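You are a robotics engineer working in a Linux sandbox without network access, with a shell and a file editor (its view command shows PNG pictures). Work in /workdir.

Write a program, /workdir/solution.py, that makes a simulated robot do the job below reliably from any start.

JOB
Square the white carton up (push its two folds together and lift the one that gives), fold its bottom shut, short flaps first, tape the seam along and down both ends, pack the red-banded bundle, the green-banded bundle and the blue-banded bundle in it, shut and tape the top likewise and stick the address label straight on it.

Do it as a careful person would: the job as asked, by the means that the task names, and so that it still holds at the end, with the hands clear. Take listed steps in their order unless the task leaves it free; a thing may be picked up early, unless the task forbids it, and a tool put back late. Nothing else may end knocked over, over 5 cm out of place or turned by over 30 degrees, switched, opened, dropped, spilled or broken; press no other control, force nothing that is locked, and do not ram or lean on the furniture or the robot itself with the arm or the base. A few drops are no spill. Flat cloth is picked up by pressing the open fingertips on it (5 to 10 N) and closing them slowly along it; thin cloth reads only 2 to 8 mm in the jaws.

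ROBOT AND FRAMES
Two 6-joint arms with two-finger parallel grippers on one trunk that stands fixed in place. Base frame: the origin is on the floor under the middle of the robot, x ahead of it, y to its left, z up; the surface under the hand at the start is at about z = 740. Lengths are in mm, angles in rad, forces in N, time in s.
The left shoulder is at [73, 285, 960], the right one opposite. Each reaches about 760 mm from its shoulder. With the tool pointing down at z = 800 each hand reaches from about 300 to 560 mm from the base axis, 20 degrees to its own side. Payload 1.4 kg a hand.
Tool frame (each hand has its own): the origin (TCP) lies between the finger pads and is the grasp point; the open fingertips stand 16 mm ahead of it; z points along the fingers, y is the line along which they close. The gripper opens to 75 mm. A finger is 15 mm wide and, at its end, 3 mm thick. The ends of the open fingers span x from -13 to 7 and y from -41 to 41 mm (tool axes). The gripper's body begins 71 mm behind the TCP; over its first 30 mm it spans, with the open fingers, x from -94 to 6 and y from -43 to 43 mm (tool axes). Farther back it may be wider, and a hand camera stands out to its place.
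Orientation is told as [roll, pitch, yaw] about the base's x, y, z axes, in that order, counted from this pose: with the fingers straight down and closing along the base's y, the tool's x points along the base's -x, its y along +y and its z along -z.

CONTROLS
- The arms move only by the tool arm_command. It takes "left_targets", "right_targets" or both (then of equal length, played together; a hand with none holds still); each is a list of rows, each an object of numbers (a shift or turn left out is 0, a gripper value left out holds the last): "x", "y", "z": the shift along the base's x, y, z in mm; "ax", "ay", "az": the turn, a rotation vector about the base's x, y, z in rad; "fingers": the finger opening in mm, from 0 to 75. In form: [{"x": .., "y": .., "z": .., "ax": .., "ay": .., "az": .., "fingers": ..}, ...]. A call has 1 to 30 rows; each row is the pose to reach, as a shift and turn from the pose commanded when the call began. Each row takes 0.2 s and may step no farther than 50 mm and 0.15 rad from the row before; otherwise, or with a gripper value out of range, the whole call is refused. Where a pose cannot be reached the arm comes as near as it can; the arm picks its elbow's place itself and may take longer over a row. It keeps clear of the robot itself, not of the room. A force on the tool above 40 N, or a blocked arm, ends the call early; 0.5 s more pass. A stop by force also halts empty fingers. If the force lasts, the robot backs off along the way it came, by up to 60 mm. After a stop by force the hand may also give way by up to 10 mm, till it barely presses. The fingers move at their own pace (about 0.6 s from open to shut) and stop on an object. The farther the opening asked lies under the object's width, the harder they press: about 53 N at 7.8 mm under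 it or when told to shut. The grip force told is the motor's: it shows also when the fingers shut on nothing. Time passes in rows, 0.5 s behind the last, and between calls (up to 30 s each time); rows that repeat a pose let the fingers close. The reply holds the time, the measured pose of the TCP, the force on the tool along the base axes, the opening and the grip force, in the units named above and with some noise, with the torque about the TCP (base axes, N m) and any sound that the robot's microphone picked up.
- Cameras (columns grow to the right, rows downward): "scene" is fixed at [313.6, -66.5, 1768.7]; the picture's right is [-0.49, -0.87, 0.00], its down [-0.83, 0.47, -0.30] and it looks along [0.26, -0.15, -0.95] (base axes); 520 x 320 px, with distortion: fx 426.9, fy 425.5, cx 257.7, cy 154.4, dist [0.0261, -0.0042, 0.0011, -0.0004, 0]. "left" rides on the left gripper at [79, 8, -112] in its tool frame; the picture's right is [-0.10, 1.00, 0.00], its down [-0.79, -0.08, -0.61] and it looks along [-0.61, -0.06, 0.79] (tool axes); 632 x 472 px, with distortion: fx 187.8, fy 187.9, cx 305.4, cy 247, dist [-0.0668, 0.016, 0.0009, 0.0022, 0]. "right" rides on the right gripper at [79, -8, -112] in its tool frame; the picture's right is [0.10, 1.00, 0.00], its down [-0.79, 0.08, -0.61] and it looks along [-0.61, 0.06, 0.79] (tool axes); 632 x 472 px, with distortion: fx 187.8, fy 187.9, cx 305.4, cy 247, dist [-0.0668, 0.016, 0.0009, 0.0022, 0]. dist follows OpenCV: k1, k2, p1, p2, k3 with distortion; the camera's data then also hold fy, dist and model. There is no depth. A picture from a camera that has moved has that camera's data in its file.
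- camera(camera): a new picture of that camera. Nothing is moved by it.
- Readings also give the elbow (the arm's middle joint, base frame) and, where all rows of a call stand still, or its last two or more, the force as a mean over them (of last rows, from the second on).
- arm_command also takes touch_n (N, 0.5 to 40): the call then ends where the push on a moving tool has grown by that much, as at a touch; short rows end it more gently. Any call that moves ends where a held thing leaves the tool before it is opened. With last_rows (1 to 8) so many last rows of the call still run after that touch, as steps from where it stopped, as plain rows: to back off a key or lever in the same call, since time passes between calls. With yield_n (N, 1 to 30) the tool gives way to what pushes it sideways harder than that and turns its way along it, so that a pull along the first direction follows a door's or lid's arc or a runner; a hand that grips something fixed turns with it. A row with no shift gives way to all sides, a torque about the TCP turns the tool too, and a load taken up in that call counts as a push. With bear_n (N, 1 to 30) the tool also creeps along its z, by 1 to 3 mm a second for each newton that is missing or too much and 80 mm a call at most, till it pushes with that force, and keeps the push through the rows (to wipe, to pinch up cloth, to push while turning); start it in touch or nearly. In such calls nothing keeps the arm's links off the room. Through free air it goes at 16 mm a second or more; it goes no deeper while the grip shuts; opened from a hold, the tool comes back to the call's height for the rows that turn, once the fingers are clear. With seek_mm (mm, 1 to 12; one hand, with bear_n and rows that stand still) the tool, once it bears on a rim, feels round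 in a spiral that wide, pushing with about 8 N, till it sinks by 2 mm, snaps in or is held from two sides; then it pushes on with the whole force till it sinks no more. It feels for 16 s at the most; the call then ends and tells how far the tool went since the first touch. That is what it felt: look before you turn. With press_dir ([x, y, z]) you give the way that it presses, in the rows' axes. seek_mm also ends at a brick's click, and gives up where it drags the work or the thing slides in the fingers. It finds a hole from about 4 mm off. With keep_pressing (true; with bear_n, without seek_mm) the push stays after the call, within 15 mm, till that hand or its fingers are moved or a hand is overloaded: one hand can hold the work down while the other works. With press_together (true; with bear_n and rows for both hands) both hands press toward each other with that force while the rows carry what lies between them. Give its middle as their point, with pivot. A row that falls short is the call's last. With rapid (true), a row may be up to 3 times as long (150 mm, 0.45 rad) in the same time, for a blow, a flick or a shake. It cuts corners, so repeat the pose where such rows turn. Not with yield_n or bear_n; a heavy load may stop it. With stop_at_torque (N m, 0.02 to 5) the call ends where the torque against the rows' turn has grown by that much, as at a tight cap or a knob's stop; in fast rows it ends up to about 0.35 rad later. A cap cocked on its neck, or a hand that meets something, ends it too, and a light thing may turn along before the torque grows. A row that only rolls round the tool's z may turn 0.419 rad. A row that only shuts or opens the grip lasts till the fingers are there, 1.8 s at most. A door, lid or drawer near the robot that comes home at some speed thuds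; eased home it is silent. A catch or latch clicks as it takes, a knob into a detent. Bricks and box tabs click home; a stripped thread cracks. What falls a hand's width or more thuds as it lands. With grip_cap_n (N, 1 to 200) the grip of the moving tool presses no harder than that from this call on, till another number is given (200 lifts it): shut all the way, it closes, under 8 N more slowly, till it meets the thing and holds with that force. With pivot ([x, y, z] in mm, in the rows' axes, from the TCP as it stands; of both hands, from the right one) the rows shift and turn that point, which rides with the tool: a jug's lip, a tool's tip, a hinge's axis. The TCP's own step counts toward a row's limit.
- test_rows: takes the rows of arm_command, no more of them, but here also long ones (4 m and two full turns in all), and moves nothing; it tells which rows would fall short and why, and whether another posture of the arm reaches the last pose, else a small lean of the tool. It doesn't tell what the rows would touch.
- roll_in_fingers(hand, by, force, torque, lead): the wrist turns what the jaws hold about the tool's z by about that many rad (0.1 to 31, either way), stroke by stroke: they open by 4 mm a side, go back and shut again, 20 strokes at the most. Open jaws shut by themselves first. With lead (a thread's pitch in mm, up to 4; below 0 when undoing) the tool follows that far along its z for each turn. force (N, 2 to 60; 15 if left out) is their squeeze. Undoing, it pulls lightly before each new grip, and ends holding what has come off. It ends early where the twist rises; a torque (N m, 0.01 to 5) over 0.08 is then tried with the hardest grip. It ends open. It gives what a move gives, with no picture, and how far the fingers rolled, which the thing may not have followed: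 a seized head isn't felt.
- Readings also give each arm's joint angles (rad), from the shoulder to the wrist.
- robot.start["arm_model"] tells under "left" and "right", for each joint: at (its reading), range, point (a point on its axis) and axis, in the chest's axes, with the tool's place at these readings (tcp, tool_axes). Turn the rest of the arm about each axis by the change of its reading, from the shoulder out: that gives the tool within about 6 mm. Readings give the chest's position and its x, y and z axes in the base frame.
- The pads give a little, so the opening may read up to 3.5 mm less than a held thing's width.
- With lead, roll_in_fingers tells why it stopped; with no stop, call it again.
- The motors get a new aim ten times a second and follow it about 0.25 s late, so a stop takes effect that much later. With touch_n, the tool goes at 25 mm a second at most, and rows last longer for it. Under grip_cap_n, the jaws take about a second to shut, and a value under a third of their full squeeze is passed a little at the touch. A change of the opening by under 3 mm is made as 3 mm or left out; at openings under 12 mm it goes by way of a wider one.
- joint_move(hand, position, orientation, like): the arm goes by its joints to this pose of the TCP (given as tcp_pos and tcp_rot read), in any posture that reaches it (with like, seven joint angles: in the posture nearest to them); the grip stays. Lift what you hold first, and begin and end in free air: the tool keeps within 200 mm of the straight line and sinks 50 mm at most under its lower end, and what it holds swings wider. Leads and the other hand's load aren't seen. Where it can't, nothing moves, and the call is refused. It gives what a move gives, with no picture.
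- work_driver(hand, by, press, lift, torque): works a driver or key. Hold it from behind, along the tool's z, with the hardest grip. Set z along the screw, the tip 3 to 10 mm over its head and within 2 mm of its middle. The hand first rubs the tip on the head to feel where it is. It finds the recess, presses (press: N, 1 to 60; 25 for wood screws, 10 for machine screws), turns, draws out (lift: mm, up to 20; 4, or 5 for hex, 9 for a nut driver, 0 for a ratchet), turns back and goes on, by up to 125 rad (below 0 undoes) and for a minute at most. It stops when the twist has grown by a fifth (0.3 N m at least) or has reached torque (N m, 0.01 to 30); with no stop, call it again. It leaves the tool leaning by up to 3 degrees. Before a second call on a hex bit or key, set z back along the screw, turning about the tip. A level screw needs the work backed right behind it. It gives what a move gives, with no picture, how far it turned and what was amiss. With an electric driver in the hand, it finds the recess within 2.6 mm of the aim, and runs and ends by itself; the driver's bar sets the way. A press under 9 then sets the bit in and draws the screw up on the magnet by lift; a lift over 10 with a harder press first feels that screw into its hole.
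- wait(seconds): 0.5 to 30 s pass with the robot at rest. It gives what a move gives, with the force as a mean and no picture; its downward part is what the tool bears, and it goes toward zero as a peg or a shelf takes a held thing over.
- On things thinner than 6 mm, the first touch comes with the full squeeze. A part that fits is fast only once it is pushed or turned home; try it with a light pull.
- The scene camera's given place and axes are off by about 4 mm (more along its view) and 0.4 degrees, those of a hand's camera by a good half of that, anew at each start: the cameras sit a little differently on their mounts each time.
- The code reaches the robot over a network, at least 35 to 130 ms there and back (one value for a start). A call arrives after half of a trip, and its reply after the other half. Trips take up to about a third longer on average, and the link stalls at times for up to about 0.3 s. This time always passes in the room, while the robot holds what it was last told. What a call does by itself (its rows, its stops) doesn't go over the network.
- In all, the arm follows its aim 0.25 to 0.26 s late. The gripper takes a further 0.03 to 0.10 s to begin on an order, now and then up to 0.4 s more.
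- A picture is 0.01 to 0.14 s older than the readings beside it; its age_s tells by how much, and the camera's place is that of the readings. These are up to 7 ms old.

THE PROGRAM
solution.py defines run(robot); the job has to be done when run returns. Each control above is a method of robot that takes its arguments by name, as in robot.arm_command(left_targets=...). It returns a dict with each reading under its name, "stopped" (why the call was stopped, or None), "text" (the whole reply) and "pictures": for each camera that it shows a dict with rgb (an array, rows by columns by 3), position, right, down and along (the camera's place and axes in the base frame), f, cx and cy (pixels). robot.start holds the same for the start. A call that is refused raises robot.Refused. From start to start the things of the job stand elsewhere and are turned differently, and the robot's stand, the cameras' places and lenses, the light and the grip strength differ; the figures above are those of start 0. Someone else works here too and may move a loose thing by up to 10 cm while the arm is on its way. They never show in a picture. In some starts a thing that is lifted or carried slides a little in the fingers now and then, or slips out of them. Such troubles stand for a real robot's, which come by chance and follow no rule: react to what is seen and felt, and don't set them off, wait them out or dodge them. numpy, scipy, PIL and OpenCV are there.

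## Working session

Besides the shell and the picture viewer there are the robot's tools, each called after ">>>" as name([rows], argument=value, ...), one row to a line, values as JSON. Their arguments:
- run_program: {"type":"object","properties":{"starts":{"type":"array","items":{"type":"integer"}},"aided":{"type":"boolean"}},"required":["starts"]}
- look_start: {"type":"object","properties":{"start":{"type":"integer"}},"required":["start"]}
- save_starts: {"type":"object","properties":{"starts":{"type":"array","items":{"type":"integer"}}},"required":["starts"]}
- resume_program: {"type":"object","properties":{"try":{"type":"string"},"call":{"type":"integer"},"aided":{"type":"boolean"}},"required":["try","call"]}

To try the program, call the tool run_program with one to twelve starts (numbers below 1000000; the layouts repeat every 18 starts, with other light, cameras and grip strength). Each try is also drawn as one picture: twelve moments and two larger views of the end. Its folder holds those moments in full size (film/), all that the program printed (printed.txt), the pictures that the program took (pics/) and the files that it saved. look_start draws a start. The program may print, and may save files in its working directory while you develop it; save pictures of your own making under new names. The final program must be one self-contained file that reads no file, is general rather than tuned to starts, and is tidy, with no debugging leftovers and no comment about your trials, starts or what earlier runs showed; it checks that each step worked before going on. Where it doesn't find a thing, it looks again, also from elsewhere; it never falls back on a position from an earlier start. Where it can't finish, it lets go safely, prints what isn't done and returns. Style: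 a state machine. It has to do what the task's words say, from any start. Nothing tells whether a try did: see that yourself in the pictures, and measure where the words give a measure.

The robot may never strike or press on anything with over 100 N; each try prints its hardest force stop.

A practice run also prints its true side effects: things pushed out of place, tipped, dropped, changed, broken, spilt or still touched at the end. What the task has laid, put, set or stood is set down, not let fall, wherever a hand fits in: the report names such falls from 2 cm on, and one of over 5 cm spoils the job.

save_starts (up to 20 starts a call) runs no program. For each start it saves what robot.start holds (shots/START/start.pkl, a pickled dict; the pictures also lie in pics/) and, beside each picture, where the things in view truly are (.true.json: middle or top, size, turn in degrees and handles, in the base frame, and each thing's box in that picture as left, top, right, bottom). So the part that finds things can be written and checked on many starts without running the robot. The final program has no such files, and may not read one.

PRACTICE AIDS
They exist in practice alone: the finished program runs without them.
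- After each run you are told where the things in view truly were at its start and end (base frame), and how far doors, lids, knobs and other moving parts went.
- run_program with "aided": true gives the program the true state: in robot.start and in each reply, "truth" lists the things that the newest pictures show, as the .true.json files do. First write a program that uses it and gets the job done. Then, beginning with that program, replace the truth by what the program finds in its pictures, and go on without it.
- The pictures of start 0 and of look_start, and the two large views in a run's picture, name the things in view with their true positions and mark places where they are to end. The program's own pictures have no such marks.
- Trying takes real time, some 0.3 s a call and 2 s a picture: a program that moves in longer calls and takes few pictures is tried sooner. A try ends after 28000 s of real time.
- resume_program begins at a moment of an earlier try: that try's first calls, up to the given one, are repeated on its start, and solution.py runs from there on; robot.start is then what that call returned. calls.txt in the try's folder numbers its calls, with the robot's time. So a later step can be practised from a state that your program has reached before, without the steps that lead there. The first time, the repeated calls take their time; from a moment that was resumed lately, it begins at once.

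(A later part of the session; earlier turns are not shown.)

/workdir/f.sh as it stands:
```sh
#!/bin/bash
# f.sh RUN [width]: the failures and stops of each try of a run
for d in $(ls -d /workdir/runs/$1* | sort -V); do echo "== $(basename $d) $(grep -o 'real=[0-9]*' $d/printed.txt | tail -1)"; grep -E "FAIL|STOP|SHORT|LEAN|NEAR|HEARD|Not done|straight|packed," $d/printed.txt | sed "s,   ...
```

>>> run_program(starts=[117,120,122,113,112,115,111,121,124,114,116,118], aided=true)

```text
start 117: the program ran to its end; ended at 1581 s after 775 calls; force stops 1, the hardest at 40 N; side effects: none; picture: runs/117_start117/film.png
truly, at the start (base frame, mm): red-banded bundle middle [495.0, 30.0, 757.0], turned 66.0 degrees; white carton inside top [345.0, -142.0, 818.0], turned -135.0 degrees; green-banded bundle middle [691.0, 24.0, 757.0], turned -104.0 degrees; blue-banded bundle middle [598.0, -149.0, 757.0], turned -34.0 degrees; address label middle [735.0, -76.0, 815.0], turned -134.0 degrees; white carton left bottom flap middle [341.0, -89.0, 748.0], turned to 0.0 degrees (shut 90.0, open 0.0); white carton front bottom flap middle [313.0, -111.0, 742.0], turned to 0.0 degrees (shut 90.0, open 0.0); white carton back wall middle [271.0, -280.0, 751.0], turned to 178.0 degrees (shut 90.0, open 0.0); white carton back top flap middle [334.0, -343.0, 751.0], turned to 0.0 degrees (shut 90.0, open 0.0); white carton back bottom flap middle [208.0, -218.0, 751.0], turned to 0.0 degrees (shut 90.0, open 0.0); white carton left wall middle [401.0, -149.0, 748.0], turned to 2.0 degrees (shut 90.0, open 0.0); white carton front top flap middle [439.0, -236.0, 742.0], turned to 0.0 degrees (shut 90.0, open 0.0); white carton left top flap middle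 [461.0, -208.0, 748.0], turned to 0.0 degrees (shut 90.0, open 0.0); carton leaflet middle [576.0, -476.0, 873.0], turned -135.0 degrees; red tape gun middle [146.0, -551.0, 769.0], turned -23.0 degrees
truly, at the end (base frame, mm): white carton middle [391.0, -207.0, 792.0], turned 92.0 degrees; address label middle [435.0, -204.0, 845.0], turned -179.0 degrees; white carton left top flap middle [469.0, -276.0, 839.0], turned to 89.7 degrees (shut 90.0, open 0.0); white carton front top flap middle [429.0, -206.0, 843.0], turned to 90.0 degrees (shut 90.0, open 0.0); red tape gun middle [143.0, -554.0, 769.0], turned -21.0 degrees; white carton left wall middle [471.0, -314.0, 792.0], turned to 87.7 degrees (shut 90.0, open 0.0); carton leaflet middle [576.0, -476.0, 873.0], turned -135.0 degrees; white carton back top flap middle [507.0, -198.0, 843.0], turned to 89.8 degrees (shut 90.0, open 0.0)
truly, parts that move: white carton left bottom flap turns from 90 (shut) to 0 (open) degrees: 0 at the start, -5.6 to 102.1 on the way, 89.7 at the end; white carton front bottom flap turns from 90 (shut) to 0 (open) degrees: 0 at the start, -1.6 to 90 on the way, 90 at the end; white carton back wall turns from 90 (shut) to 0 (open) degrees: 178 at the start, 45 to 178 on the way, 92.3 at the end; white carton back top flap turns from 90 (shut) to 0 (open) degrees: 0 at the start, -2.4 to 90.1 on the way, 89.8 at the end; white carton back bottom flap turns from 90 (shut) to 0 (open) degrees: 0 at the start, -5.9 to 90.3 on the way, 90 at the end; white carton left wall turns from 90 (shut) to 0 (open) degrees: 2 at the start, 2 to 135 on the way, 87.7 at the end; white carton front top flap turns from 90 (shut) to 0 (open) degrees: 0 at the start, -5.1 to 90.3 on the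 way, 90 at the end; white carton left top flap turns from 90 (shut) to 0 (open) degrees: 0 at the start, 0 to 97.4 on the way, 89.7 at the end

start 120: the program ran to its end; ended at 268 s after 132 calls; force stops 0; side effects: bundle green is still touched; bundle blue is still touched; picture: runs/117_start120/film.png
truly, at the start (base frame, mm): red-banded bundle middle [666.0, -37.0, 757.0], turned -79.0 degrees; white carton inside top [321.0, -184.0, 818.0], turned -121.0 degrees; green-banded bundle middle [521.0, -51.0, 757.0], turned 119.0 degrees; blue-banded bundle middle [588.0, -323.0, 757.0], turned 115.0 degrees; address label middle [741.0, -181.0, 815.0], turned -140.0 degrees; white carton left bottom flap middle [305.0, -133.0, 748.0], turned to 0.0 degrees (shut 90.0, open 0.0); white carton back wall middle [282.0, -335.0, 751.0], turned to 178.0 degrees (shut 90.0, open 0.0); white carton left wall middle [378.0, -176.0, 748.0], turned to 2.0 degrees (shut 90.0, open 0.0); white carton front bottom flap middle [284.0, -161.0, 742.0], turned to 0.0 degrees (shut 90.0, open 0.0); white carton back bottom flap middle [206.0, -289.0, 751.0], turned to 0.0 degrees (shut 90.0, open 0.0); white carton front top flap middle [436.0, -252.0, 742.0], turned to 0.0 degrees (shut 90.0, open 0.0); white carton left top flap middle [451.0, -220.0, 748.0], turned to 0.0 degrees (shut 90.0, open 0.0); white carton back top flap middle [358.0, -381.0, 751.0], turned to 0.0 degrees (shut 90.0, open 0.0); red tape gun middle [193.0, -541.0, 769.0], turned -36.0 degrees
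truly, at the end (base frame, mm): red-banded bundle middle [627.0, -44.0, 767.0], turned -79.0 degrees; white carton inside top [321.0, -184.0, 818.0], turned -121.0 degrees; green-banded bundle middle [123.0, -7.0, 873.0], turned 15.0 degrees; blue-banded bundle middle [120.0, -103.0, 873.0], turned -180.0 degrees; address label middle [741.0, -181.0, 815.0], turned -140.0 degrees; red tape gun middle [193.0, -541.0, 769.0], turned -36.0 degrees; white carton back top flap middle [358.0, -381.0, 751.0], turned to 0.0 degrees (shut 90.0, open 0.0); white carton back wall middle [282.0, -335.0, 751.0], turned to 178.0 degrees (shut 90.0, open 0.0); white carton back bottom flap middle [206.0, -289.0, 751.0], turned to 0.0 degrees (shut 90.0, open 0.0)
truly, parts that move: white carton left bottom flap turns from 90 (shut) to 0 (open) degrees: 0 at the start, 0 to 0 on the way, 0 at the end; white carton back wall turns from 90 (shut) to 0 (open) degrees: 178 at the start, 178 to 178 on the way, 178 at the end; white carton left wall turns from 90 (shut) to 0 (open) degrees: 2 at the start, 2 to 2 on the way, 2 at the end; white carton front bottom flap turns from 90 (shut) to 0 (open) degrees: 0 at the start, 0 to 0 on the way, 0 at the end; white carton back bottom flap turns from 90 (shut) to 0 (open) degrees: 0 at the start, 0 to 0 on the way, 0 at the end; white carton front top flap turns from 90 (shut) to 0 (open) degrees: 0 at the start, 0 to 0 on the way, 0 at the end; white carton left top flap turns from 90 (shut) to 0 (open) degrees: 0 at the start, 0 to 0 on the way, 0 at the end; white carton back top flap turns from 90 (shut) to 0 (open) degrees: 0 at the start, 0 to 0 on the way, 0 at the end

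start 122: the program ran to its end; ended at 445 s after 197 calls; force stops 0; side effects: bundle red is still touched; bundle green is still touched; bundle blue is still touched; picture: runs/117_start122/film.png
truly, at the start (base frame, mm): red-banded bundle middle [593.0, 50.0, 757.0], turned -37.0 degrees; white carton inside top [280.0, -216.0, 818.0], turned -135.0 degrees; green-banded bundle middle [368.0, -28.0, 757.0], turned -131.0 degrees; blue-banded bundle middle [453.0, -84.0, 757.0], turned 21.0 degrees; address label middle [590.0, -110.0, 815.0], turned -135.0 degrees; white carton left wall middle [336.0, -223.0, 748.0], turned to 2.0 degrees (shut 90.0, open 0.0); white carton front bottom flap middle [248.0, -185.0, 742.0], turned to 0.0 degrees (shut 90.0, open 0.0); white carton left bottom flap middle [276.0, -163.0, 748.0], turned to 0.0 degrees (shut 90.0, open 0.0); white carton front top flap middle [374.0, -310.0, 742.0], turned to 0.0 degrees (shut 90.0, open 0.0); white carton left top flap middle [396.0, -283.0, 748.0], turned to 0.0 degrees (shut 90.0, open 0.0); white carton back wall middle [205.0, -354.0, 751.0], turned to 178.0 degrees (shut 90.0, open 0.0); white carton back bottom flap middle [142.0, -291.0, 751.0], turned to 0.0 degrees (shut 90.0, open 0.0); white carton back top flap middle [268.0, -416.0, 751.0], turned to 0.0 degrees (shut 90.0, open 0.0); carton leaflet middle [505.0, -547.0, 873.0], turned -135.0 degrees; label feeder middle [609.0, -128.0, 777.0], turned -135.0 degrees; red tape gun middle [30.0, -548.0, 769.0], turned -35.0 degrees
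truly, at the end (base frame, mm): white carton middle [368.0, -101.0, 742.0], turned -101.0 degrees; red-banded bundle middle [118.0, 84.0, 873.0], turned -16.0 degrees; white carton inside top [324.0, -93.0, 818.0], turned -101.0 degrees; green-banded bundle middle [116.0, -12.0, 873.0], turned 165.0 degrees; blue-banded bundle middle [114.0, -107.0, 873.0], turned -180.0 degrees; address label middle [590.0, -110.0, 815.0], turned -135.0 degrees; white carton left bottom flap middle [304.0, 15.0, 818.0], turned to 0.0 degrees (shut 90.0, open 0.0); white carton right wall middle [346.0, -220.0, 818.0], turned to 83.1 degrees (shut 90.0, open 0.0); white carton right bottom flap middle [262.0, -204.0, 818.0], turned to -0.0 degrees (shut 90.0, open 0.0); carton leaflet middle [505.0, -547.0, 873.0], turned -135.0 degrees; white carton left wall middle [387.0, 0.0, 818.0], turned to 83.1 degrees (shut 90.0, open 0.0); white carton right top flap middle [429.0, -236.0, 818.0], turned to -0.0 degrees (shut 90.0, open 0.0); white carton back wall middle [365.0, -119.0, 894.0], turned to 96.9 degrees (shut 90.0, open 0.0); white carton back bottom flap middle [278.0, -103.0, 894.0], turned to 0.0 degrees (shut 90.0, open 0.0); white carton back top flap middle [452.0, -135.0, 894.0], turned to 0.0 degrees (shut 90.0, open 0.0); white carton left top flap middle [471.0, -16.0, 818.0], turned to 0.0 degrees (shut 90.0, open 0.0)
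truly, parts that move: white carton left wall turns from 90 (shut) to 0 (open) degrees: 2 at the start, 2 to 135 on the way, 83.1 at the end; white carton front bottom flap turns from 90 (shut) to 0 (open) degrees: 0 at the start, 0 to 0.3 on the way, 0.3 at the end; white carton left bottom flap turns from 90 (shut) to 0 (open) degrees: 0 at the start, 0 to 0 on the way, 0 at the end; white carton front top flap turns from 90 (shut) to 0 (open) degrees: 0 at the start, 0 to 0.1 on the way, 0.1 at the end; white carton left top flap turns from 90 (shut) to 0 (open) degrees: 0 at the start, 0 to 0 on the way, 0 at the end; white carton back wall turns from 90 (shut) to 0 (open) degrees: 178 at the start, 45 to 178 on the way, 96.9 at the end; white carton back bottom flap turns from 90 (shut) to 0 (open) degrees: 0 at the start, 0 to 0 on the way, 0 at the end; white carton back top flap turns from 90 (shut) to 0 (open) degrees: 0 at the start, 0 to 0 on the way, 0 at the end

start 113: the program ran to its end; ended at 443 s after 194 calls; force stops 0; side effects: bundle red is still touched; bundle green is still touched; bundle blue is still touched; picture: runs/117_start113/film.png
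truly, at the start (base frame, mm): red-banded bundle middle [563.0, 204.0, 757.0], turned -50.0 degrees; white carton inside top [319.0, -46.0, 818.0], turned -144.0 degrees; green-banded bundle middle [488.0, 94.0, 757.0], turned 78.0 degrees; blue-banded bundle middle [564.0, -19.0, 757.0], turned 108.0 degrees; address label middle [679.0, 99.0, 815.0], turned -129.0 degrees; carton leaflet middle [606.0, -317.0, 873.0], turned -119.0 degrees; white carton back top flap middle [275.0, -242.0, 751.0], turned to 0.0 degrees (shut 90.0, open 0.0); white carton front top flap middle [397.0, -154.0, 742.0], turned to 0.0 degrees (shut 90.0, open 0.0); white carton left top flap middle [423.0, -131.0, 748.0], turned to 0.0 degrees (shut 90.0, open 0.0); white carton left bottom flap middle [323.0, 7.0, 748.0], turned to 0.0 degrees (shut 90.0, open 0.0); white carton back wall middle [223.0, -170.0, 751.0], turned to 178.0 degrees (shut 90.0, open 0.0); white carton front bottom flap middle [293.0, -10.0, 742.0], turned to 0.0 degrees (shut 90.0, open 0.0); white carton left wall middle [373.0, -62.0, 748.0], turned to 2.0 degrees (shut 90.0, open 0.0); red tape gun middle [110.0, -450.0, 769.0], turned -22.0 degrees; white carton back bottom flap middle [171.0, -98.0, 751.0], turned to 0.0 degrees (shut 90.0, open 0.0); white carton right bottom flap middle [145.0, -122.0, 744.0], turned to -0.0 degrees (shut 90.0, open 0.0)
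truly, at the end (base frame, mm): white carton middle [339.0, 146.0, 742.0], turned -83.0 degrees; red-banded bundle middle [106.0, 85.0, 873.0], turned -15.0 degrees; white carton inside top [295.0, 141.0, 818.0], turned -83.0 degrees; green-banded bundle middle [108.0, -10.0, 873.0], turned -14.0 degrees; blue-banded bundle middle [88.0, -103.0, 873.0], turned 15.0 degrees; address label middle [679.0, 99.0, 815.0], turned -129.0 degrees; white carton left wall middle [331.0, 206.0, 800.0], turned to 46.6 degrees (shut 90.0, open 0.0); white carton back wall middle [352.0, 44.0, 855.0], turned to 133.4 degrees (shut 90.0, open 0.0); white carton left bottom flap middle [247.0, 195.0, 800.0], turned to 0.0 degrees (shut 90.0, open 0.0); white carton back bottom flap middle [264.0, 33.0, 855.0], turned to 0.0 degrees (shut 90.0, open 0.0); white carton left top flap middle [416.0, 216.0, 800.0], turned to 0.0 degrees (shut 90.0, open 0.0); white carton back top flap middle [440.0, 55.0, 855.0], turned to 0.0 degrees (shut 90.0, open 0.0); red tape gun middle [110.0, -450.0, 769.0], turned -22.0 degrees; white carton front bottom flap middle [251.0, 135.0, 742.0], turned to 0.2 degrees (shut 90.0, open 0.0); white carton right bottom flap middle [275.0, -26.0, 797.0], turned to -0.0 degrees (shut 90.0, open 0.0)
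truly, parts that move: white carton back top flap turns from 90 (shut) to 0 (open) degrees: 0 at the start, 0 to 0 on the way, 0 at the end; white carton front top flap turns from 90 (shut) to 0 (open) degrees: 0 at the start, 0 to 0.1 on the way, 0.1 at the end; white carton left top flap turns from 90 (shut) to 0 (open) degrees: 0 at the start, 0 to 0 on the way, 0 at the end; white carton left bottom flap turns from 90 (shut) to 0 (open) degrees: 0 at the start, 0 to 0 on the way, 0 at the end; white carton back wall turns from 90 (shut) to 0 (open) degrees: 178 at the start, 75.2 to 178 on the way, 133.4 at the end; white carton front bottom flap turns from 90 (shut) to 0 (open) degrees: 0 at the start, 0 to 0.2 on the way, 0.2 at the end; white carton left wall turns from 90 (shut) to 0 (open) degrees: 2 at the start, 2 to 104.8 on the way, 46.6 at the end; white carton back bottom flap turns from 90 (shut) to 0 (open) degrees: 0 at the start, 0 to 0 on the way, 0 at the end

start 112: the program ran to its end; ended at 592 s after 228 calls; force stops 0; side effects: bundle red is still touched; bundle green is still touched; bundle blue is still touched; picture: runs/117_start112/film.png
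truly, at the start (base frame, mm): red-banded bundle middle [577.0, -37.0, 757.0], turned -176.0 degrees; white carton inside top [356.0, -330.0, 818.0], turned -137.0 degrees; green-banded bundle middle [432.0, -158.0, 757.0], turned -129.0 degrees; blue-banded bundle middle [559.0, -253.0, 757.0], turned -47.0 degrees; address label middle [689.0, -204.0, 815.0], turned -125.0 degrees; white carton front bottom flap middle [326.0, -298.0, 742.0], turned to 0.0 degrees (shut 90.0, open 0.0); white carton left bottom flap middle [354.0, -277.0, 748.0], turned to 0.0 degrees (shut 90.0, open 0.0); white carton left wall middle [412.0, -338.0, 748.0], turned to 2.0 degrees (shut 90.0, open 0.0); white carton back bottom flap middle [217.0, -401.0, 751.0], turned to 0.0 degrees (shut 90.0, open 0.0); white carton back wall middle [278.0, -465.0, 751.0], turned to 178.0 degrees (shut 90.0, open 0.0); white carton left top flap middle [471.0, -400.0, 748.0], turned to 0.0 degrees (shut 90.0, open 0.0); white carton front top flap middle [448.0, -427.0, 742.0], turned to 0.0 degrees (shut 90.0, open 0.0); white carton right bottom flap middle [194.0, -428.0, 744.0], turned to -0.0 degrees (shut 90.0, open 0.0); white carton right wall middle [252.0, -490.0, 744.0], turned to 2.0 degrees (shut 90.0, open 0.0); white carton back top flap middle [339.0, -530.0, 751.0], turned to 0.0 degrees (shut 90.0, open 0.0); white carton right top flap middle [310.0, -551.0, 744.0], turned to -0.0 degrees (shut 90.0, open 0.0)
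truly, at the end (base frame, mm): white carton middle [431.0, 6.0, 742.0], turned -97.0 degrees; red-banded bundle middle [113.0, -9.0, 873.0], turned -15.0 degrees; white carton inside top [387.0, 11.0, 818.0], turned -97.0 degrees; blue-banded bundle middle [112.0, -103.0, 873.0], turned -16.0 degrees; address label middle [689.0, -204.0, 815.0], turned -125.0 degrees; white carton left bottom flap middle [355.0, 75.0, 799.0], turned to 0.0 degrees (shut 90.0, open 0.0); white carton left wall middle [439.0, 64.0, 799.0], turned to 45.7 degrees (shut 90.0, open 0.0); red tape gun middle [126.0, -586.0, 769.0], turned -42.0 degrees; white carton back bottom flap middle [330.0, -87.0, 853.0], turned to 0.0 degrees (shut 90.0, open 0.0); carton leaflet middle [523.0, -601.0, 873.0], turned -133.0 degrees; white carton left top flap middle [523.0, 53.0, 799.0], turned to 0.0 degrees (shut 90.0, open 0.0); white carton back wall middle [418.0, -98.0, 853.0], turned to 134.3 degrees (shut 90.0, open 0.0); white carton right bottom flap middle [326.0, -146.0, 796.0], turned to -0.0 degrees (shut 90.0, open 0.0); white carton front bottom flap middle [343.0, 17.0, 742.0], turned to 0.7 degrees (shut 90.0, open 0.0)
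truly, parts that move: white carton front bottom flap turns from 90 (shut) to 0 (open) degrees: 0 at the start, 0 to 0.7 on the way, 0.7 at the end; white carton left bottom flap turns from 90 (shut) to 0 (open) degrees: 0 at the start, 0 to 0 on the way, 0 at the end; white carton left wall turns from 90 (shut) to 0 (open) degrees: 2 at the start, 2 to 96.4 on the way, 45.7 at the end; white carton back bottom flap turns from 90 (shut) to 0 (open) degrees: 0 at the start, 0 to 0 on the way, 0 at the end; white carton back wall turns from 90 (shut) to 0 (open) degrees: 178 at the start, 83.6 to 178 on the way, 134.3 at the end; white carton left top flap turns from 90 (shut) to 0 (open) degrees: 0 at the start, 0 to 0 on the way, 0 at the end; white carton front top flap turns from 90 (shut) to 0 (open) degrees: 0 at the start, 0 to 0.1 on the way, 0.1 at the end; white carton right bottom flap turns from 90 (shut) to 0 (open) degrees: -0 at the start, -0 to -0 on the way, -0 at the end

start 115: the program ran to its end; ended at 1637 s after 798 calls; force stops 0; side effects: none; picture: runs/117_start115/film.png
truly, at the start (base frame, mm): red-banded bundle middle [593.0, 129.0, 757.0], turned -144.0 degrees; white carton inside top [389.0, -101.0, 818.0], turned -139.0 degrees; green-banded bundle middle [503.0, 47.0, 757.0], turned -130.0 degrees; blue-banded bundle middle [661.0, -11.0, 757.0], turned 154.0 degrees; address label middle [709.0, -129.0, 815.0], turned -126.0 degrees; white carton back wall middle [306.0, -234.0, 751.0], turned to 178.0 degrees (shut 90.0, open 0.0); white carton back top flap middle [365.0, -300.0, 751.0], turned to 0.0 degrees (shut 90.0, open 0.0); white carton front top flap middle [477.0, -201.0, 742.0],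 turned to 0.0 degrees (shut 90.0, open 0.0); white carton back bottom flap middle [247.0, -167.0, 751.0], turned to 0.0 degrees (shut 90.0, open 0.0); white carton left wall middle [445.0, -111.0, 748.0], turned to 2.0 degrees (shut 90.0, open 0.0); white carton left top flap middle [501.0, -175.0, 748.0], turned to 0.0 degrees (shut 90.0, open 0.0); white carton right bottom flap middle [224.0, -193.0, 744.0], turned to -0.0 degrees (shut 90.0, open 0.0); white carton front bottom flap middle [360.0, -68.0, 742.0], turned to 0.0 degrees (shut 90.0, open 0.0); white carton left bottom flap middle [389.0, -48.0, 748.0], turned to 0.0 degrees (shut 90.0, open 0.0); carton leaflet middle [609.0, -459.0, 873.0], turned -142.0 degrees; red tape gun middle [227.0, -513.0, 769.0], turned -44.0 degrees
truly, at the end (base frame, mm): white carton middle [345.0, -244.0, 792.0], turned 121.0 degrees; address label middle [383.0, -217.0, 846.0], turned -149.0 degrees; white carton front top flap middle [377.0, -225.0, 843.0], turned to 90.1 degrees (shut 90.0, open 0.0); white carton left top flap middle [446.0, -266.0, 839.0], turned to 89.8 degrees (shut 90.0, open 0.0); red tape gun middle [232.0, -533.0, 769.0], turned -36.0 degrees; white carton left wall middle [467.0, -298.0, 792.0], turned to 87.6 degrees (shut 90.0, open 0.0); white carton back top flap middle [440.0, -179.0, 843.0], turned to 89.4 degrees (shut 90.0, open 0.0)
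truly, parts that move: white carton back wall turns from 90 (shut) to 0 (open) degrees: 178 at the start, 45.5 to 178 on the way, 92.4 at the end; white carton back top flap turns from 90 (shut) to 0 (open) degrees: 0 at the start, -2.5 to 89.9 on the way, 89.4 at the end; white carton front top flap turns from 90 (shut) to 0 (open) degrees: 0 at the start, -4.5 to 90.3 on the way, 90.1 at the end; white carton back bottom flap turns from 90 (shut) to 0 (open) degrees: 0 at the start, -4.4 to 90.3 on the way, 90 at the end; white carton left wall turns from 90 (shut) to 0 (open) degrees: 2 at the start, 2 to 134.5 on the way, 87.6 at the end; white carton left top flap turns from 90 (shut) to 0 (open) degrees: 0 at the start, 0 to 98.5 on the way, 89.8 at the end; white carton right bottom flap turns from 90 (shut) to 0 (open) degrees: -0 at the start, -0 to 103.6 on the way, 89.7 at the end; white carton front bottom flap turns from 90 (shut) to 0 (open) degrees: 0 at the start, -1.6 to 90 on the way, 90 at the end

start 111: the program ran to its end; ended at 1345 s after 687 calls; force stops 0; side effects: none; picture: runs/117_start111/film.png
truly, at the start (base frame, mm): white carton middle [305.0, -297.0, 742.0], turned -97.0 degrees; red-banded bundle middle [530.0, 49.0, 757.0], turned 23.0 degrees; white carton inside top [260.0, -292.0, 818.0], turned -97.0 degrees; green-banded bundle middle [372.0, -62.0, 757.0], turned -128.0 degrees; blue-banded bundle middle [519.0, -120.0, 757.0], turned -28.0 degrees; address label middle [632.0, -171.0, 815.0], turned -129.0 degrees; white carton left wall middle [309.0, -262.0, 748.0], turned to 2.0 degrees (shut 90.0, open 0.0); white carton left bottom flap middle [225.0, -252.0, 748.0], turned to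 0.0 degrees (shut 90.0, open 0.0); white carton front bottom flap middle [217.0, -286.0, 742.0], turned to 0.0 degrees (shut 90.0, open 0.0); white carton left top flap middle [393.0, -272.0, 748.0], turned to 0.0 degrees (shut 90.0, open 0.0); white carton front top flap middle [393.0, -308.0, 742.0], turned to 0.0 degrees (shut 90.0, open 0.0); white carton back wall middle [287.0, -446.0, 751.0], turned to 178.0 degrees (shut 90.0, open 0.0); white carton back bottom flap middle [199.0, -435.0, 751.0], turned to 0.0 degrees (shut 90.0, open 0.0); white carton back top flap middle [375.0, -456.0, 751.0], turned to 0.0 degrees (shut 90.0, open 0.0); red tape gun middle [63.0, -574.0, 769.0], turned -25.0 degrees; carton leaflet middle [597.0, -544.0, 873.0], turned -139.0 degrees
truly, at the end (base frame, mm): white carton middle [371.0, -231.0, 792.0], turned 90.0 degrees; address label middle [411.0, -235.0, 845.0], turned 180.0 degrees; white carton left top flap middle [446.0, -301.0, 839.0], turned to 89.7 degrees (shut 90.0, open 0.0); white carton front top flap middle [409.0, -230.0, 843.0], turned to 89.9 degrees (shut 90.0, open 0.0); white carton left wall middle [448.0, -339.0, 792.0], turned to 87.7 degrees (shut 90.0, open 0.0); white carton back top flap middle [486.0, -224.0, 843.0], turned to 89.9 degrees (shut 90.0, open 0.0); white carton right top flap middle [448.0, -154.0, 839.0], turned to 89.7 degrees (shut 90.0, open 0.0); carton leaflet middle [597.0, -544.0, 873.0], turned -139.0 degrees; red tape gun middle [65.0, -579.0, 769.0], turned -23.0 degrees
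truly, parts that move: white carton left wall turns from 90 (shut) to 0 (open) degrees: 2 at the start, 2 to 135 on the way, 87.7 at the end; white carton left bottom flap turns from 90 (shut) to 0 (open) degrees: 0 at the start, -5.8 to 100.8 on the way, 89.7 at the end; white carton front bottom flap turns from 90 (shut) to 0 (open) degrees: 0 at the start, -1.5 to 90 on the way, 90 at the end; white carton left top flap turns from 90 (shut) to 0 (open) degrees: 0 at the start, 0 to 96.3 on the way, 89.7 at the end; white carton front top flap turns from 90 (shut) to 0 (open) degrees: 0 at the start, -6.1 to 90.3 on the way, 89.9 at the end; white carton back wall turns from 90 (shut) to 0 (open) degrees: 178 at the start, 45 to 178 on the way, 92.3 at the end; white carton back bottom flap turns from 90 (shut) to 0 (open) degrees: 0 at the start, -4.1 to 90.3 on the way, 90 at the end; white carton back top flap turns from 90 (shut) to 0 (open) degrees: 0 at the start, -2.4 to 90.3 on the way, 89.9 at the end

start 121: the program ran to its end; ended at 1551 s after 781 calls; force stops 0; side effects: none; picture: runs/117_start121/film.png
truly, at the start (base frame, mm): red-banded bundle middle [554.0, -24.0, 757.0], turned 110.0 degrees; white carton inside top [300.0, -204.0, 818.0], turned -134.0 degrees; green-banded bundle middle [442.0, -66.0, 757.0], turned -23.0 degrees; blue-banded bundle middle [532.0, -218.0, 757.0], turned 125.0 degrees; address label middle [667.0, -176.0, 815.0], turned -138.0 degrees; white carton front top flap middle [397.0, -296.0, 742.0], turned to 0.0 degrees (shut 90.0, open 0.0); white carton back top flap middle [292.0, -404.0, 751.0], turned to 0.0 degrees (shut 90.0, open 0.0); white carton left top flap middle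 [418.0, -268.0, 748.0], turned to 0.0 degrees (shut 90.0, open 0.0); white carton back wall middle [229.0, -342.0, 751.0], turned to 178.0 degrees (shut 90.0, open 0.0); white carton left wall middle [357.0, -209.0, 748.0], turned to 2.0 degrees (shut 90.0, open 0.0); carton leaflet middle [522.0, -499.0, 873.0], turned -136.0 degrees; white carton left bottom flap middle [296.0, -150.0, 748.0], turned to 0.0 degrees (shut 90.0, open 0.0); white carton front bottom flap middle [269.0, -173.0, 742.0], turned to 0.0 degrees (shut 90.0, open 0.0); white carton back bottom flap middle [165.0, -281.0, 751.0], turned to 0.0 degrees (shut 90.0, open 0.0); red tape gun middle [121.0, -594.0, 769.0], turned -29.0 degrees; label feeder middle [685.0, -195.0, 777.0], turned -138.0 degrees
truly, at the end (base frame, mm): white carton middle [380.0, -258.0, 793.0], turned 81.0 degrees; address label middle [667.0, -176.0, 815.0], turned -138.0 degrees; white carton front top flap middle [418.0, -264.0, 843.0], turned to 89.9 degrees (shut 90.0, open 0.0); white carton right top flap middle [469.0, -195.0, 839.0], turned to 89.7 degrees (shut 90.0, open 0.0); white carton left top flap middle [443.0, -340.0, 839.0], turned to 89.7 degrees (shut 90.0, open 0.0); white carton back top flap middle [495.0, -271.0, 843.0], turned to 89.8 degrees (shut 90.0, open 0.0); white carton right wall middle [473.0, -157.0, 792.0], turned to 87.7 degrees (shut 90.0, open 0.0); white carton left wall middle [439.0, -378.0, 792.0], turned to 87.7 degrees (shut 90.0, open 0.0); white carton back wall middle [532.0, -277.0, 792.0], turned to 92.3 degrees (shut 90.0, open 0.0); carton leaflet middle [527.0, -507.0, 873.0], turned -138.0 degrees; red tape gun middle [629.0, -89.0, 769.0], turned 164.0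 degrees; label feeder middle [685.0, -195.0, 777.0], turned -138.0 degrees
truly, parts that move: white carton front top flap turns from 90 (shut) to 0 (open) degrees: 0 at the start, -7 to 90.3 on the way, 89.9 at the end; white carton back top flap turns from 90 (shut) to 0 (open) degrees: 0 at the start, -1.5 to 90.1 on the way, 89.8 at the end; white carton left top flap turns from 90 (shut) to 0 (open) degrees: 0 at the start, 0 to 98.7 on the way, 89.7 at the end; white carton back wall turns from 90 (shut) to 0 (open) degrees: 178 at the start, 45 to 178 on the way, 92.3 at the end; white carton left wall turns from 90 (shut) to 0 (open) degrees: 2 at the start, 2 to 135 on the way, 87.7 at the end; white carton left bottom flap turns from 90 (shut) to 0 (open) degrees: 0 at the start, -5.3 to 100.2 on the way, 89.7 at the end; white carton front bottom flap turns from 90 (shut) to 0 (open) degrees: 0 at the start, -1.6 to 90 on the way, 89.9 at the end; white carton back bottom flap turns from 90 (shut) to 0 (open) degrees: 0 at the start, -5.1 to 90.3 on the way, 89.9 at the end

start 124: the program ran to its end; ended at 868 s after 401 calls; force stops 0; side effects: bundle red is still touched; bundle green is still touched; bundle blue is still touched; picture: runs/117_start124/film.png
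truly, at the start (base frame, mm): white carton middle [331.0, -301.0, 742.0], turned -124.0 degrees; red-banded bundle middle [580.0, -15.0, 757.0], turned 122.0 degrees; white carton inside top [294.0, -276.0, 818.0], turned -124.0 degrees; green-banded bundle middle [369.0, -58.0, 757.0], turned -133.0 degrees; blue-banded bundle middle [483.0, -144.0, 757.0], turned -157.0 degrees; address label middle [680.0, -128.0, 815.0], turned -164.0 degrees; white carton left bottom flap middle [280.0, -224.0, 748.0], turned to 0.0 degrees (shut 90.0, open 0.0); white carton left wall middle [350.0, -272.0, 748.0], turned to 2.0 degrees (shut 90.0, open 0.0); white carton front bottom flap middle [257.0, -251.0, 742.0], turned to 0.0 degrees (shut 90.0, open 0.0); white carton left top flap middle [421.0, -319.0, 748.0], turned to 0.0 degrees (shut 90.0, open 0.0); white carton front top flap middle [404.0, -350.0, 742.0], turned to 0.0 degrees (shut 90.0, open 0.0); white carton back bottom flap middle [173.0, -375.0, 751.0], turned to 0.0 degrees (shut 90.0, open 0.0); white carton back wall middle [247.0, -425.0, 751.0], turned to 178.0 degrees (shut 90.0, open 0.0); white carton back top flap middle [320.0, -475.0, 751.0], turned to 0.0 degrees (shut 90.0, open 0.0); carton leaflet middle [491.0, -555.0, 873.0], turned -133.0 degrees
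truly, at the end (base frame, mm): white carton middle [448.0, -302.0, 866.0], turned 80.0 degrees; red-banded bundle middle [112.0, 84.0, 873.0], turned 165.0 degrees; white carton inside top [372.0, -289.0, 911.0], turned 80.0 degrees; green-banded bundle middle [112.0, -11.0, 873.0], turned 166.0 degrees; blue-banded bundle middle [114.0, -105.0, 873.0], turned 165.0 degrees; address label middle [680.0, -128.0, 815.0], turned -164.0 degrees; white carton right bottom flap middle [390.0, -185.0, 951.0], turned to 1.2 degrees (shut 90.0, open 0.0); white carton back bottom flap middle [299.0, -287.0, 955.0], turned to 5.3 degrees (shut 90.0, open 0.0); white carton front bottom flap middle [448.0, -302.0, 955.0], turned to 0.6 degrees (shut 90.0, open 0.0); white carton right wall middle [390.0, -184.0, 866.0], turned to 93.9 degrees (shut 90.0, open 0.0); white carton back wall middle [295.0, -286.0, 866.0], turned to 86.1 degrees (shut 90.0, open 0.0); white carton left bottom flap middle [353.0, -404.0, 951.0], turned to 0.1 degrees (shut 90.0, open 0.0); white carton right top flap middle [390.0, -184.0, 782.0], turned to -0.0 degrees (shut 90.0, open 0.0); white carton left wall middle [353.0, -404.0, 866.0], turned to 93.9 degrees (shut 90.0, open 0.0); white carton back top flap middle [294.0, -286.0, 778.0], turned to -0.9 degrees (shut 90.0, open 0.0); white carton front top flap middle [447.0, -302.0, 778.0], turned to 0.7 degrees (shut 90.0, open 0.0)
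truly, parts that move: white carton left bottom flap turns from 90 (shut) to 0 (open) degrees: 0 at the start, -5.5 to 0.4 on the way, 0.1 at the end; white carton left wall turns from 90 (shut) to 0 (open) degrees: 2 at the start, 2 to 135 on the way, 93.9 at the end; white carton front bottom flap turns from 90 (shut) to 0 (open) degrees: 0 at the start, 0 to 0.6 on the way, 0.6 at the end; white carton left top flap turns from 90 (shut) to 0 (open) degrees: 0 at the start, 0 to 0 on the way, 0 at the end; white carton front top flap turns from 90 (shut) to 0 (open) degrees: 0 at the start, 0 to 3.6 on the way, 0.7 at the end; white carton back bottom flap turns from 90 (shut) to 0 (open) degrees: 0 at the start, 0 to 5.8 on the way, 5.3 at the end; white carton back wall turns from 90 (shut) to 0 (open) degrees: 178 at the start, 45 to 178 on the way, 86.1 at the end; white carton back top flap turns from 90 (shut) to 0 (open) degrees: 0 at the start, -1 to 0.1 on the way, -0.9 at the end

start 114: the program ran to its end; ended at 433 s after 192 calls; force stops 0; side effects: bundle red is still touched; bundle green is still touched; bundle blue is still touched; picture: runs/117_start114/film.png
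truly, at the start (base frame, mm): red-banded bundle middle [506.0, -210.0, 757.0], turned -76.0 degrees; white carton inside top [280.0, -216.0, 818.0], turned -135.0 degrees; green-banded bundle middle [407.0, -18.0, 757.0], turned 102.0 degrees; blue-banded bundle middle [508.0, 81.0, 757.0], turned -119.0 degrees; address label middle [590.0, -110.0, 815.0], turned -135.0 degrees; white carton left wall middle [336.0, -223.0, 748.0], turned to 2.0 degrees (shut 90.0, open 0.0); white carton back wall middle [205.0, -354.0, 751.0], turned to 178.0 degrees (shut 90.0, open 0.0); white carton front bottom flap middle [248.0, -185.0, 742.0], turned to 0.0 degrees (shut 90.0, open 0.0); white carton front top flap middle [374.0, -310.0, 742.0], turned to 0.0 degrees (shut 90.0, open 0.0); white carton left bottom flap middle [276.0, -163.0, 748.0], turned to 0.0 degrees (shut 90.0, open 0.0); white carton left top flap middle [396.0, -283.0, 748.0], turned to 0.0 degrees (shut 90.0, open 0.0); white carton back bottom flap middle [142.0, -291.0, 751.0], turned to 0.0 degrees (shut 90.0, open 0.0); white carton back top flap middle [268.0, -416.0, 751.0], turned to 0.0 degrees (shut 90.0, open 0.0); carton leaflet middle [505.0, -547.0, 873.0], turned -135.0 degrees; label feeder middle [609.0, -128.0, 777.0], turned -135.0 degrees; red tape gun middle [30.0, -548.0, 769.0], turned -35.0 degrees
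truly, at the end (base frame, mm): white carton middle [364.0, -106.0, 742.0], turned -100.0 degrees; red-banded bundle middle [114.0, -8.0, 873.0], turned -16.0 degrees; white carton inside top [320.0, -98.0, 818.0], turned -100.0 degrees; green-banded bundle middle [113.0, 83.0, 873.0], turned 165.0 degrees; blue-banded bundle middle [116.0, -106.0, 873.0], turned 0.0 degrees; address label middle [590.0, -110.0, 815.0], turned -135.0 degrees; white carton right wall middle [343.0, -225.0, 818.0], turned to 82.7 degrees (shut 90.0, open 0.0); white carton left bottom flap middle [298.0, 10.0, 818.0], turned to 0.0 degrees (shut 90.0, open 0.0); white carton right bottom flap middle [259.0, -211.0, 818.0], turned to -0.0 degrees (shut 90.0, open 0.0); carton leaflet middle [505.0, -547.0, 873.0], turned -135.0 degrees; white carton right top flap middle [426.0, -240.0, 818.0], turned to -0.0 degrees (shut 90.0, open 0.0); white carton back wall middle [360.0, -124.0, 894.0], turned to 97.3 degrees (shut 90.0, open 0.0); white carton left wall middle [381.0, -5.0, 818.0], turned to 82.7 degrees (shut 90.0, open 0.0); white carton back bottom flap middle [273.0, -109.0, 894.0], turned to 0.0 degrees (shut 90.0, open 0.0); white carton back top flap middle [448.0, -140.0, 894.0], turned to 0.0 degrees (shut 90.0, open 0.0); white carton left top flap middle [465.0, -20.0, 818.0], turned to 0.0 degrees (shut 90.0, open 0.0)
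truly, parts that move: white carton left wall turns from 90 (shut) to 0 (open) degrees: 2 at the start, 2 to 135 on the way, 82.7 at the end; white carton back wall turns from 90 (shut) to 0 (open) degrees: 178 at the start, 45 to 178 on the way, 97.3 at the end; white carton front bottom flap turns from 90 (shut) to 0 (open) degrees: 0 at the start, 0 to 0.2 on the way, 0.2 at the end; white carton front top flap turns from 90 (shut) to 0 (open) degrees: 0 at the start, 0 to 0.4 on the way, 0.4 at the end; white carton left bottom flap turns from 90 (shut) to 0 (open) degrees: 0 at the start, 0 to 0 on the way, 0 at the end; white carton left top flap turns from 90 (shut) to 0 (open) degrees: 0 at the start, 0 to 0 on the way, 0 at the end; white carton back bottom flap turns from 90 (shut) to 0 (open) degrees: 0 at the start, 0 to 0 on the way, 0 at the end; white carton back top flap turns from 90 (shut) to 0 (open) degrees: 0 at the start, 0 to 0 on the way, 0 at the end

start 116: the program ran to its end; ended at 1172 s after 511 calls; force stops 0; side effects: bundle red is still touched; bundle green is still touched; bundle blue is still touched; picture: runs/117_start116/film.png
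truly, at the start (base frame, mm): white carton middle [256.0, -212.0, 742.0], turned -128.0 degrees; red-banded bundle middle [496.0, 60.0, 757.0], turned -149.0 degrees; white carton inside top [221.0, -184.0, 818.0], turned -128.0 degrees; green-banded bundle middle [533.0, -80.0, 757.0], turned 131.0 degrees; blue-banded bundle middle [448.0, -121.0, 757.0], turned -61.0 degrees; address label middle [660.0, -149.0, 815.0], turned -109.0 degrees; white carton front top flap middle [326.0, -267.0, 742.0], turned to 0.0 degrees (shut 90.0, open 0.0); white carton left top flap middle [345.0, -237.0, 748.0], turned to 0.0 degrees (shut 90.0, open 0.0); white carton left wall middle [278.0, -184.0, 748.0], turned to 2.0 degrees (shut 90.0, open 0.0); white carton back top flap middle [233.0, -384.0, 751.0], turned to 0.0 degrees (shut 90.0, open 0.0); white carton back wall middle [163.0, -329.0, 751.0], turned to 178.0 degrees (shut 90.0, open 0.0); white carton left bottom flap middle [212.0, -131.0, 748.0], turned to 0.0 degrees (shut 90.0, open 0.0); white carton front bottom flap middle [187.0, -156.0, 742.0], turned to 0.0 degrees (shut 90.0, open 0.0); white carton back bottom flap middle [93.0, -274.0, 751.0], turned to 0.0 degrees (shut 90.0, open 0.0); carton leaflet middle [509.0, -486.0, 873.0], turned -126.0 degrees
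truly, at the end (base frame, mm): white carton middle [448.0, -275.0, 866.0], turned 80.0 degrees; red-banded bundle middle [115.0, 84.0, 873.0], turned 166.0 degrees; white carton inside top [373.0, -261.0, 911.0], turned 80.0 degrees; green-banded bundle middle [113.0, -11.0, 873.0], turned -14.0 degrees; blue-banded bundle middle [112.0, -105.0, 873.0], turned 0.0 degrees; address label middle [660.0, -149.0, 815.0], turned -109.0 degrees; white carton right bottom flap middle [391.0, -157.0, 951.0], turned to 1.0 degrees (shut 90.0, open 0.0); white carton front bottom flap middle [448.0, -275.0, 955.0], turned to 0.3 degrees (shut 90.0, open 0.0); white carton back bottom flap middle [304.0, -260.0, 954.0], turned to 12.9 degrees (shut 90.0, open 0.0); white carton right wall middle [391.0, -156.0, 866.0], turned to 93.9 degrees (shut 90.0, open 0.0); white carton back wall middle [296.0, -258.0, 866.0], turned to 86.1 degrees (shut 90.0, open 0.0); white carton left bottom flap middle [353.0, -377.0, 951.0], turned to -1.3 degrees (shut 90.0, open 0.0); white carton right top flap middle [391.0, -156.0, 782.0], turned to -0.0 degrees (shut 90.0, open 0.0); white carton left wall middle [353.0, -377.0, 866.0], turned to 93.9 degrees (shut 90.0, open 0.0); white carton front top flap middle [448.0, -274.0, 778.0], turned to 1.3 degrees (shut 90.0, open 0.0); white carton back top flap middle [295.0, -258.0, 778.0], turned to -0.4 degrees (shut 90.0, open 0.0)
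truly, parts that move: white carton front top flap turns from 90 (shut) to 0 (open) degrees: 0 at the start, 0 to 2.4 on the way, 1.3 at the end; white carton left top flap turns from 90 (shut) to 0 (open) degrees: 0 at the start, 0 to 0 on the way, 0 at the end; white carton left wall turns from 90 (shut) to 0 (open) degrees: 2 at the start, 2 to 135 on the way, 93.9 at the end; white carton back top flap turns from 90 (shut) to 0 (open) degrees: 0 at the start, -1.2 to 0.4 on the way, -0.4 at the end; white carton back wall turns from 90 (shut) to 0 (open) degrees: 178 at the start, 45 to 178 on the way, 86.1 at the end; white carton left bottom flap turns from 90 (shut) to 0 (open) degrees: 0 at the start, -5.6 to 1.1 on the way, -1.3 at the end; white carton front bottom flap turns from 90 (shut) to 0 (open) degrees: 0 at the start, 0 to 6.6 on the way, 0.3 at the end; white carton back bottom flap turns from 90 (shut) to 0 (open) degrees: 0 at the start, 0 to 41.8 on the way, 12.9 at the end

start 118: the program ran to its end; ended at 1090 s after 505 calls; force stops 0; side effects: bundle red is still touched; bundle green is still touched; bundle blue is still touched; picture: runs/117_start118/film.png
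truly, at the start (base frame, mm): white carton middle [350.0, -273.0, 742.0], turned -122.0 degrees; red-banded bundle middle [695.0, -18.0, 757.0], turned -32.0 degrees; white carton inside top [312.0, -249.0, 818.0], turned -122.0 degrees; green-banded bundle middle [455.0, -52.0, 757.0], turned 50.0 degrees; blue-banded bundle middle [544.0, -158.0, 757.0], turned -145.0 degrees; address label middle [645.0, -217.0, 815.0], turned -109.0 degrees; white carton front bottom flap middle [275.0, -226.0, 742.0], turned to 0.0 degrees (shut 90.0, open 0.0); white carton left bottom flap middle [297.0, -198.0, 748.0], turned to 0.0 degrees (shut 90.0, open 0.0); white carton left wall middle [369.0, -243.0, 748.0], turned to 2.0 degrees (shut 90.0, open 0.0); white carton back bottom flap middle [195.0, -353.0, 751.0], turned to 0.0 degrees (shut 90.0, open 0.0); white carton back wall middle [271.0, -400.0, 751.0], turned to 178.0 degrees (shut 90.0, open 0.0); white carton right bottom flap middle [180.0, -385.0, 744.0], turned to -0.0 degrees (shut 90.0, open 0.0); white carton front top flap middle [425.0, -320.0, 742.0], turned to 0.0 degrees (shut 90.0, open 0.0); white carton left top flap middle [441.0, -288.0, 748.0], turned to 0.0 degrees (shut 90.0, open 0.0); white carton right wall middle [252.0, -430.0, 744.0], turned to 2.0 degrees (shut 90.0, open 0.0); white carton back top flap middle [346.0, -447.0, 751.0], turned to 0.0 degrees (shut 90.0, open 0.0)
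truly, at the end (base frame, mm): white carton middle [428.0, -186.0, 895.0], turned 88.0 degrees; red-banded bundle middle [105.0, -11.0, 873.0], turned -165.0 degrees; white carton inside top [383.0, -185.0, 819.0], turned 88.0 degrees; green-banded bundle middle [123.0, 81.0, 873.0], turned -15.0 degrees; blue-banded bundle middle [124.0, -106.0, 873.0], turned -165.0 degrees; address label middle [645.0, -217.0, 815.0], turned -109.0 degrees; white carton front top flap middle [517.0, -189.0, 895.0], turned to 1.2 degrees (shut 90.0, open 0.0); white carton front bottom flap middle [377.0, -185.0, 857.0], turned to 89.9 degrees (shut 90.0, open 0.0); white carton left top flap middle [509.0, -298.0, 818.0], turned to -0.7 degrees (shut 90.0, open 0.0); white carton left wall middle [424.0, -295.0, 818.0], turned to 87.5 degrees (shut 90.0, open 0.0); white carton left bottom flap middle [379.0, -255.0, 820.0], turned to 89.7 degrees (shut 90.0, open 0.0); white carton right bottom flap middle [384.0, -108.0, 817.0], turned to 89.7 degrees (shut 90.0, open 0.0); white carton back bottom flap middle [378.0, -178.0, 780.0], turned to 90.0 degrees (shut 90.0, open 0.0); white carton right top flap middle [517.0, -74.0, 819.0], turned to 0.3 degrees (shut 90.0, open 0.0); white carton right wall middle [432.0, -71.0, 818.0], turned to 87.5 degrees (shut 90.0, open 0.0); white carton back top flap middle [517.0, -183.0, 743.0], turned to 1.2 degrees (shut 90.0, open 0.0)
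truly, parts that move: white carton front bottom flap turns from 90 (shut) to 0 (open) degrees: 0 at the start, -1.4 to 90 on the way, 89.9 at the end; white carton left bottom flap turns from 90 (shut) to 0 (open) degrees: 0 at the start, -5.9 to 101.6 on the way, 89.7 at the end; white carton left wall turns from 90 (shut) to 0 (open) degrees: 2 at the start, 2 to 135 on the way, 87.5 at the end; white carton back bottom flap turns from 90 (shut) to 0 (open) degrees: 0 at the start, -4.4 to 90.3 on the way, 90 at the end; white carton back wall turns from 90 (shut) to 0 (open) degrees: 178 at the start, 45 to 178 on the way, 92.5 at the end; white carton right bottom flap turns from 90 (shut) to 0 (open) degrees: -0 at the start, -0 to 103.9 on the way, 89.7 at the end; white carton front top flap turns from 90 (shut) to 0 (open) degrees: 0 at the start, -0.1 to 4.3 on the way, 1.2 at the end; white carton left top flap turns from 90 (shut) to 0 (open) degrees: 0 at the start, -0.7 to 0 on the way, -0.7 at the end
```

```bash
cd /workdir; ./f.sh 117 170 9
```

```text
== 117_start111 real=1886
NEAR 307 right wall -8
NEAR 308 right wall -7
HEARD 322 snap
HEARD 612 rip, snap, rip
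HEARD 618 snap
The carton is packed, taped and labelled.
== 117_start112 real=818
 167 the carton is not to be seen @stand_up:1992 < g:3170 < find_carton:1873
 186 the carton is not to be seen @stand_up:1992 < g:3170 < find_carton:1873
 205 the carton is not to be seen @stand_up:1992 < g:3170 < find_carton:1873
 225 the carton is not to be seen @stand_up:1992 < g:3170 < find_carton:1873
Not done: shutting and taping its bottom, packing the red-banded bundle, packing the green-banded bundle, packing the blue-banded bundle, shutting and taping its top, sti
== 117_start113 real=679
 167 the carton has not stayed open @stand_up:1994
 177 the carton has not stayed open @stand_up:1994
 184 the carton has not stayed open @stand_up:1994
 191 the carton has not stayed open @stand_up:1994
Not done: shutting and taping its bottom, packing the red-banded bundle, packing the green-banded bundle, packing the blue-banded bundle, shutting and taping its top, sti
== 117_start114 real=656
 160 the carton cannot be stood up @stand_up:2011
 168 the carton cannot be stood up @stand_up:2011
 178 the carton cannot be stood up @stand_up:2011
 189 the carton cannot be stood up @stand_up:2011
Not done: shutting and taping its bottom, packing the red-banded bundle, packing the green-banded bundle, packing the blue-banded bundle, shutting and taping its top, sti
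== 117_start115 real=2135
HEARD 350 snap
 465 the carton is not where it was @pack:2693
HEARD 680 rip, snap, rip
HEARD 686 snap
The carton is packed, taped and labelled.
== 117_start116 real=1639
 215 the carton's flap was not gripped @line_up:2034 < carry_carton:1934
STOP 282 stopped in row 3 (left hand): the arm was blocked (hand on something outside); the commanded pose is now the measured one
 284 Stopped a move was cut short: stopped in row 3 (left hand): the arm was blocked (hand on something outside); the commanded pose is now the measured one @fold_short:2
STOP 362 stopped in row 3 (left hand): the arm was blocked (hand on something outside); the commanded pose is now the measured one
 364 Stopped a move was cut short: stopped in row 3 (left hand): the arm was blocked (hand on something outside); the commanded pose is now the measured one @fold_short:2
STOP 437 stopped in row 1 (left hand): the arm was blocked (hand on something outside); the commanded pose is now the measured one
 439 Stopped a move was cut short: stopped in row 1 (left hand): the arm was blocked (hand on something outside); the commanded pose is now the measured one @fold_short:2
STOP 509 stopped in row 2 (left hand): the arm was blocked (hand on something outside); the commanded pose is now the measured one
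 511 Stopped a move was cut short: stopped in row 2 (left hand): the arm was blocked (hand on something outside); the commanded pose is now the measured one @fold_short:2
== 117_start117 real=2058
STOP 114 stopped in row 17 (left hand): the force on the tool passed its limit at 40 N (the readings are from after the stop); the commanded pose is now the me
 116 Stopped a move was cut short: stopped in row 17 (left hand): the force on the tool passed its limit at 40 N (the readings are from after the stop); the commanded pos
 121 the green-banded bundle is not where it was @shelve:1690 < bring_on:1676 < to_shelf:1624 < move_bundle:1611
HEARD 372 snap
 470 the carton is not where it was @pack:2693
HEARD 681 rip, snap, rip
HEARD 687 snap
The carton is packed, taped and labelled.
== 117_start118 real=1512
STOP 107 stopped in row 4 (right hand): the held thing left the tool; the commanded pose is now the measured one
 109 something has slipped from the right hand @shelve:1690 < bring_on:1676 < to_shelf:1624 < move_bundle:1611
HEARD 399 snap
 453 the carton is not to be seen @line_up:2022 < g:3170 < find_carton:1873
 470 the carton is not to be seen @line_up:2022 < g:3170 < find_carton:1873
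 487 the carton is not to be seen @line_up:2022 < g:3170 < find_carton:1873
 505 the carton is not to be seen @line_up:2022 < g:3170 < find_carton:1873
== 117_start120 real=416
 112 the red-banded bundle is not where it was @shelve:1690 < bring_on:1676 < to_shelf:1624 < move_bundle:1611
 117 the red-banded bundle is not where it was @shelve:1690 < bring_on:1676 < to_shelf:1624 < move_bundle:1611
 124 the red-banded bundle is not where it was @shelve:1690 < bring_on:1676 < into_reach:1638 < move_bundle:1611
 129 the red-banded bundle is not where it was @shelve:1690 < bring_on:1676 < into_reach:1638 < move_bundle:1611
Not done: squaring the carton up, shutting and taping its bottom, packing the red-banded bundle, packing the green-banded bundle, packing the blue-banded bundle, shutting
== 117_start121 real=2108
HEARD 376 snap
NEAR 429 left leaflet 2
 468 the carton is not where it was @pack:2693
LEAN 674 right up to 4 N forearm 
LEAN 675 right up to 5 N forearm 
LEAN 676 right up to 5 N forearm 
SHORT 745 left row 15 (row 15: the arm would meet the other arm; short by 6.0 mm and 0.017 rad)
 746 Stopped a move was cut short: left hand out of reach, approached as far as the arm can @tape:2514 < follow:505
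HEARD 753 snap, rip, snap
== 117_start122 real=685
NEAR 100 right wall -14
NEAR 102 right wall -17
NEAR 103 right wall -16
 167 the carton cannot be stood up @stand_up:2011
 175 the carton cannot be stood up @stand_up:2011
 183 the carton cannot be stood up @stand_up:2011
 194 the carton cannot be stood up @stand_up:2011
Not done: shutting and taping its bottom, packing the red-banded bundle, packing the green-banded bundle, packing the blue-banded bundle, shutting and taping its top, sti
== 117_start124 real=1275
 164 the carton's flap was not gripped @stand_up:2015 < carry_carton:1934
STOP 211 stopped in row 3 (left hand): the arm was blocked (hand on something outside); the commanded pose is now the measured one
 213 Stopped a move was cut short: stopped in row 3 (left hand): the arm was blocked (hand on something outside); the commanded pose is now the measured one @fold_short:2
 256 the carton's flap was not gripped @line_up:2034 < carry_carton:1934
STOP 304 stopped in row 3 (left hand): the arm was blocked (hand on something outside); the commanded pose is now the measured one
 306 Stopped a move was cut short: stopped in row 3 (left hand): the arm was blocked (hand on something outside); the commanded pose is now the measured one @fold_short:2
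STOP 399 stopped in row 3 (left hand): the arm was blocked (hand on something outside); the commanded pose is now the measured one
 401 Stopped a move was cut short: stopped in row 3 (left hand): the arm was blocked (hand on something outside); the commanded pose is now the measured one @fold_short:2
```

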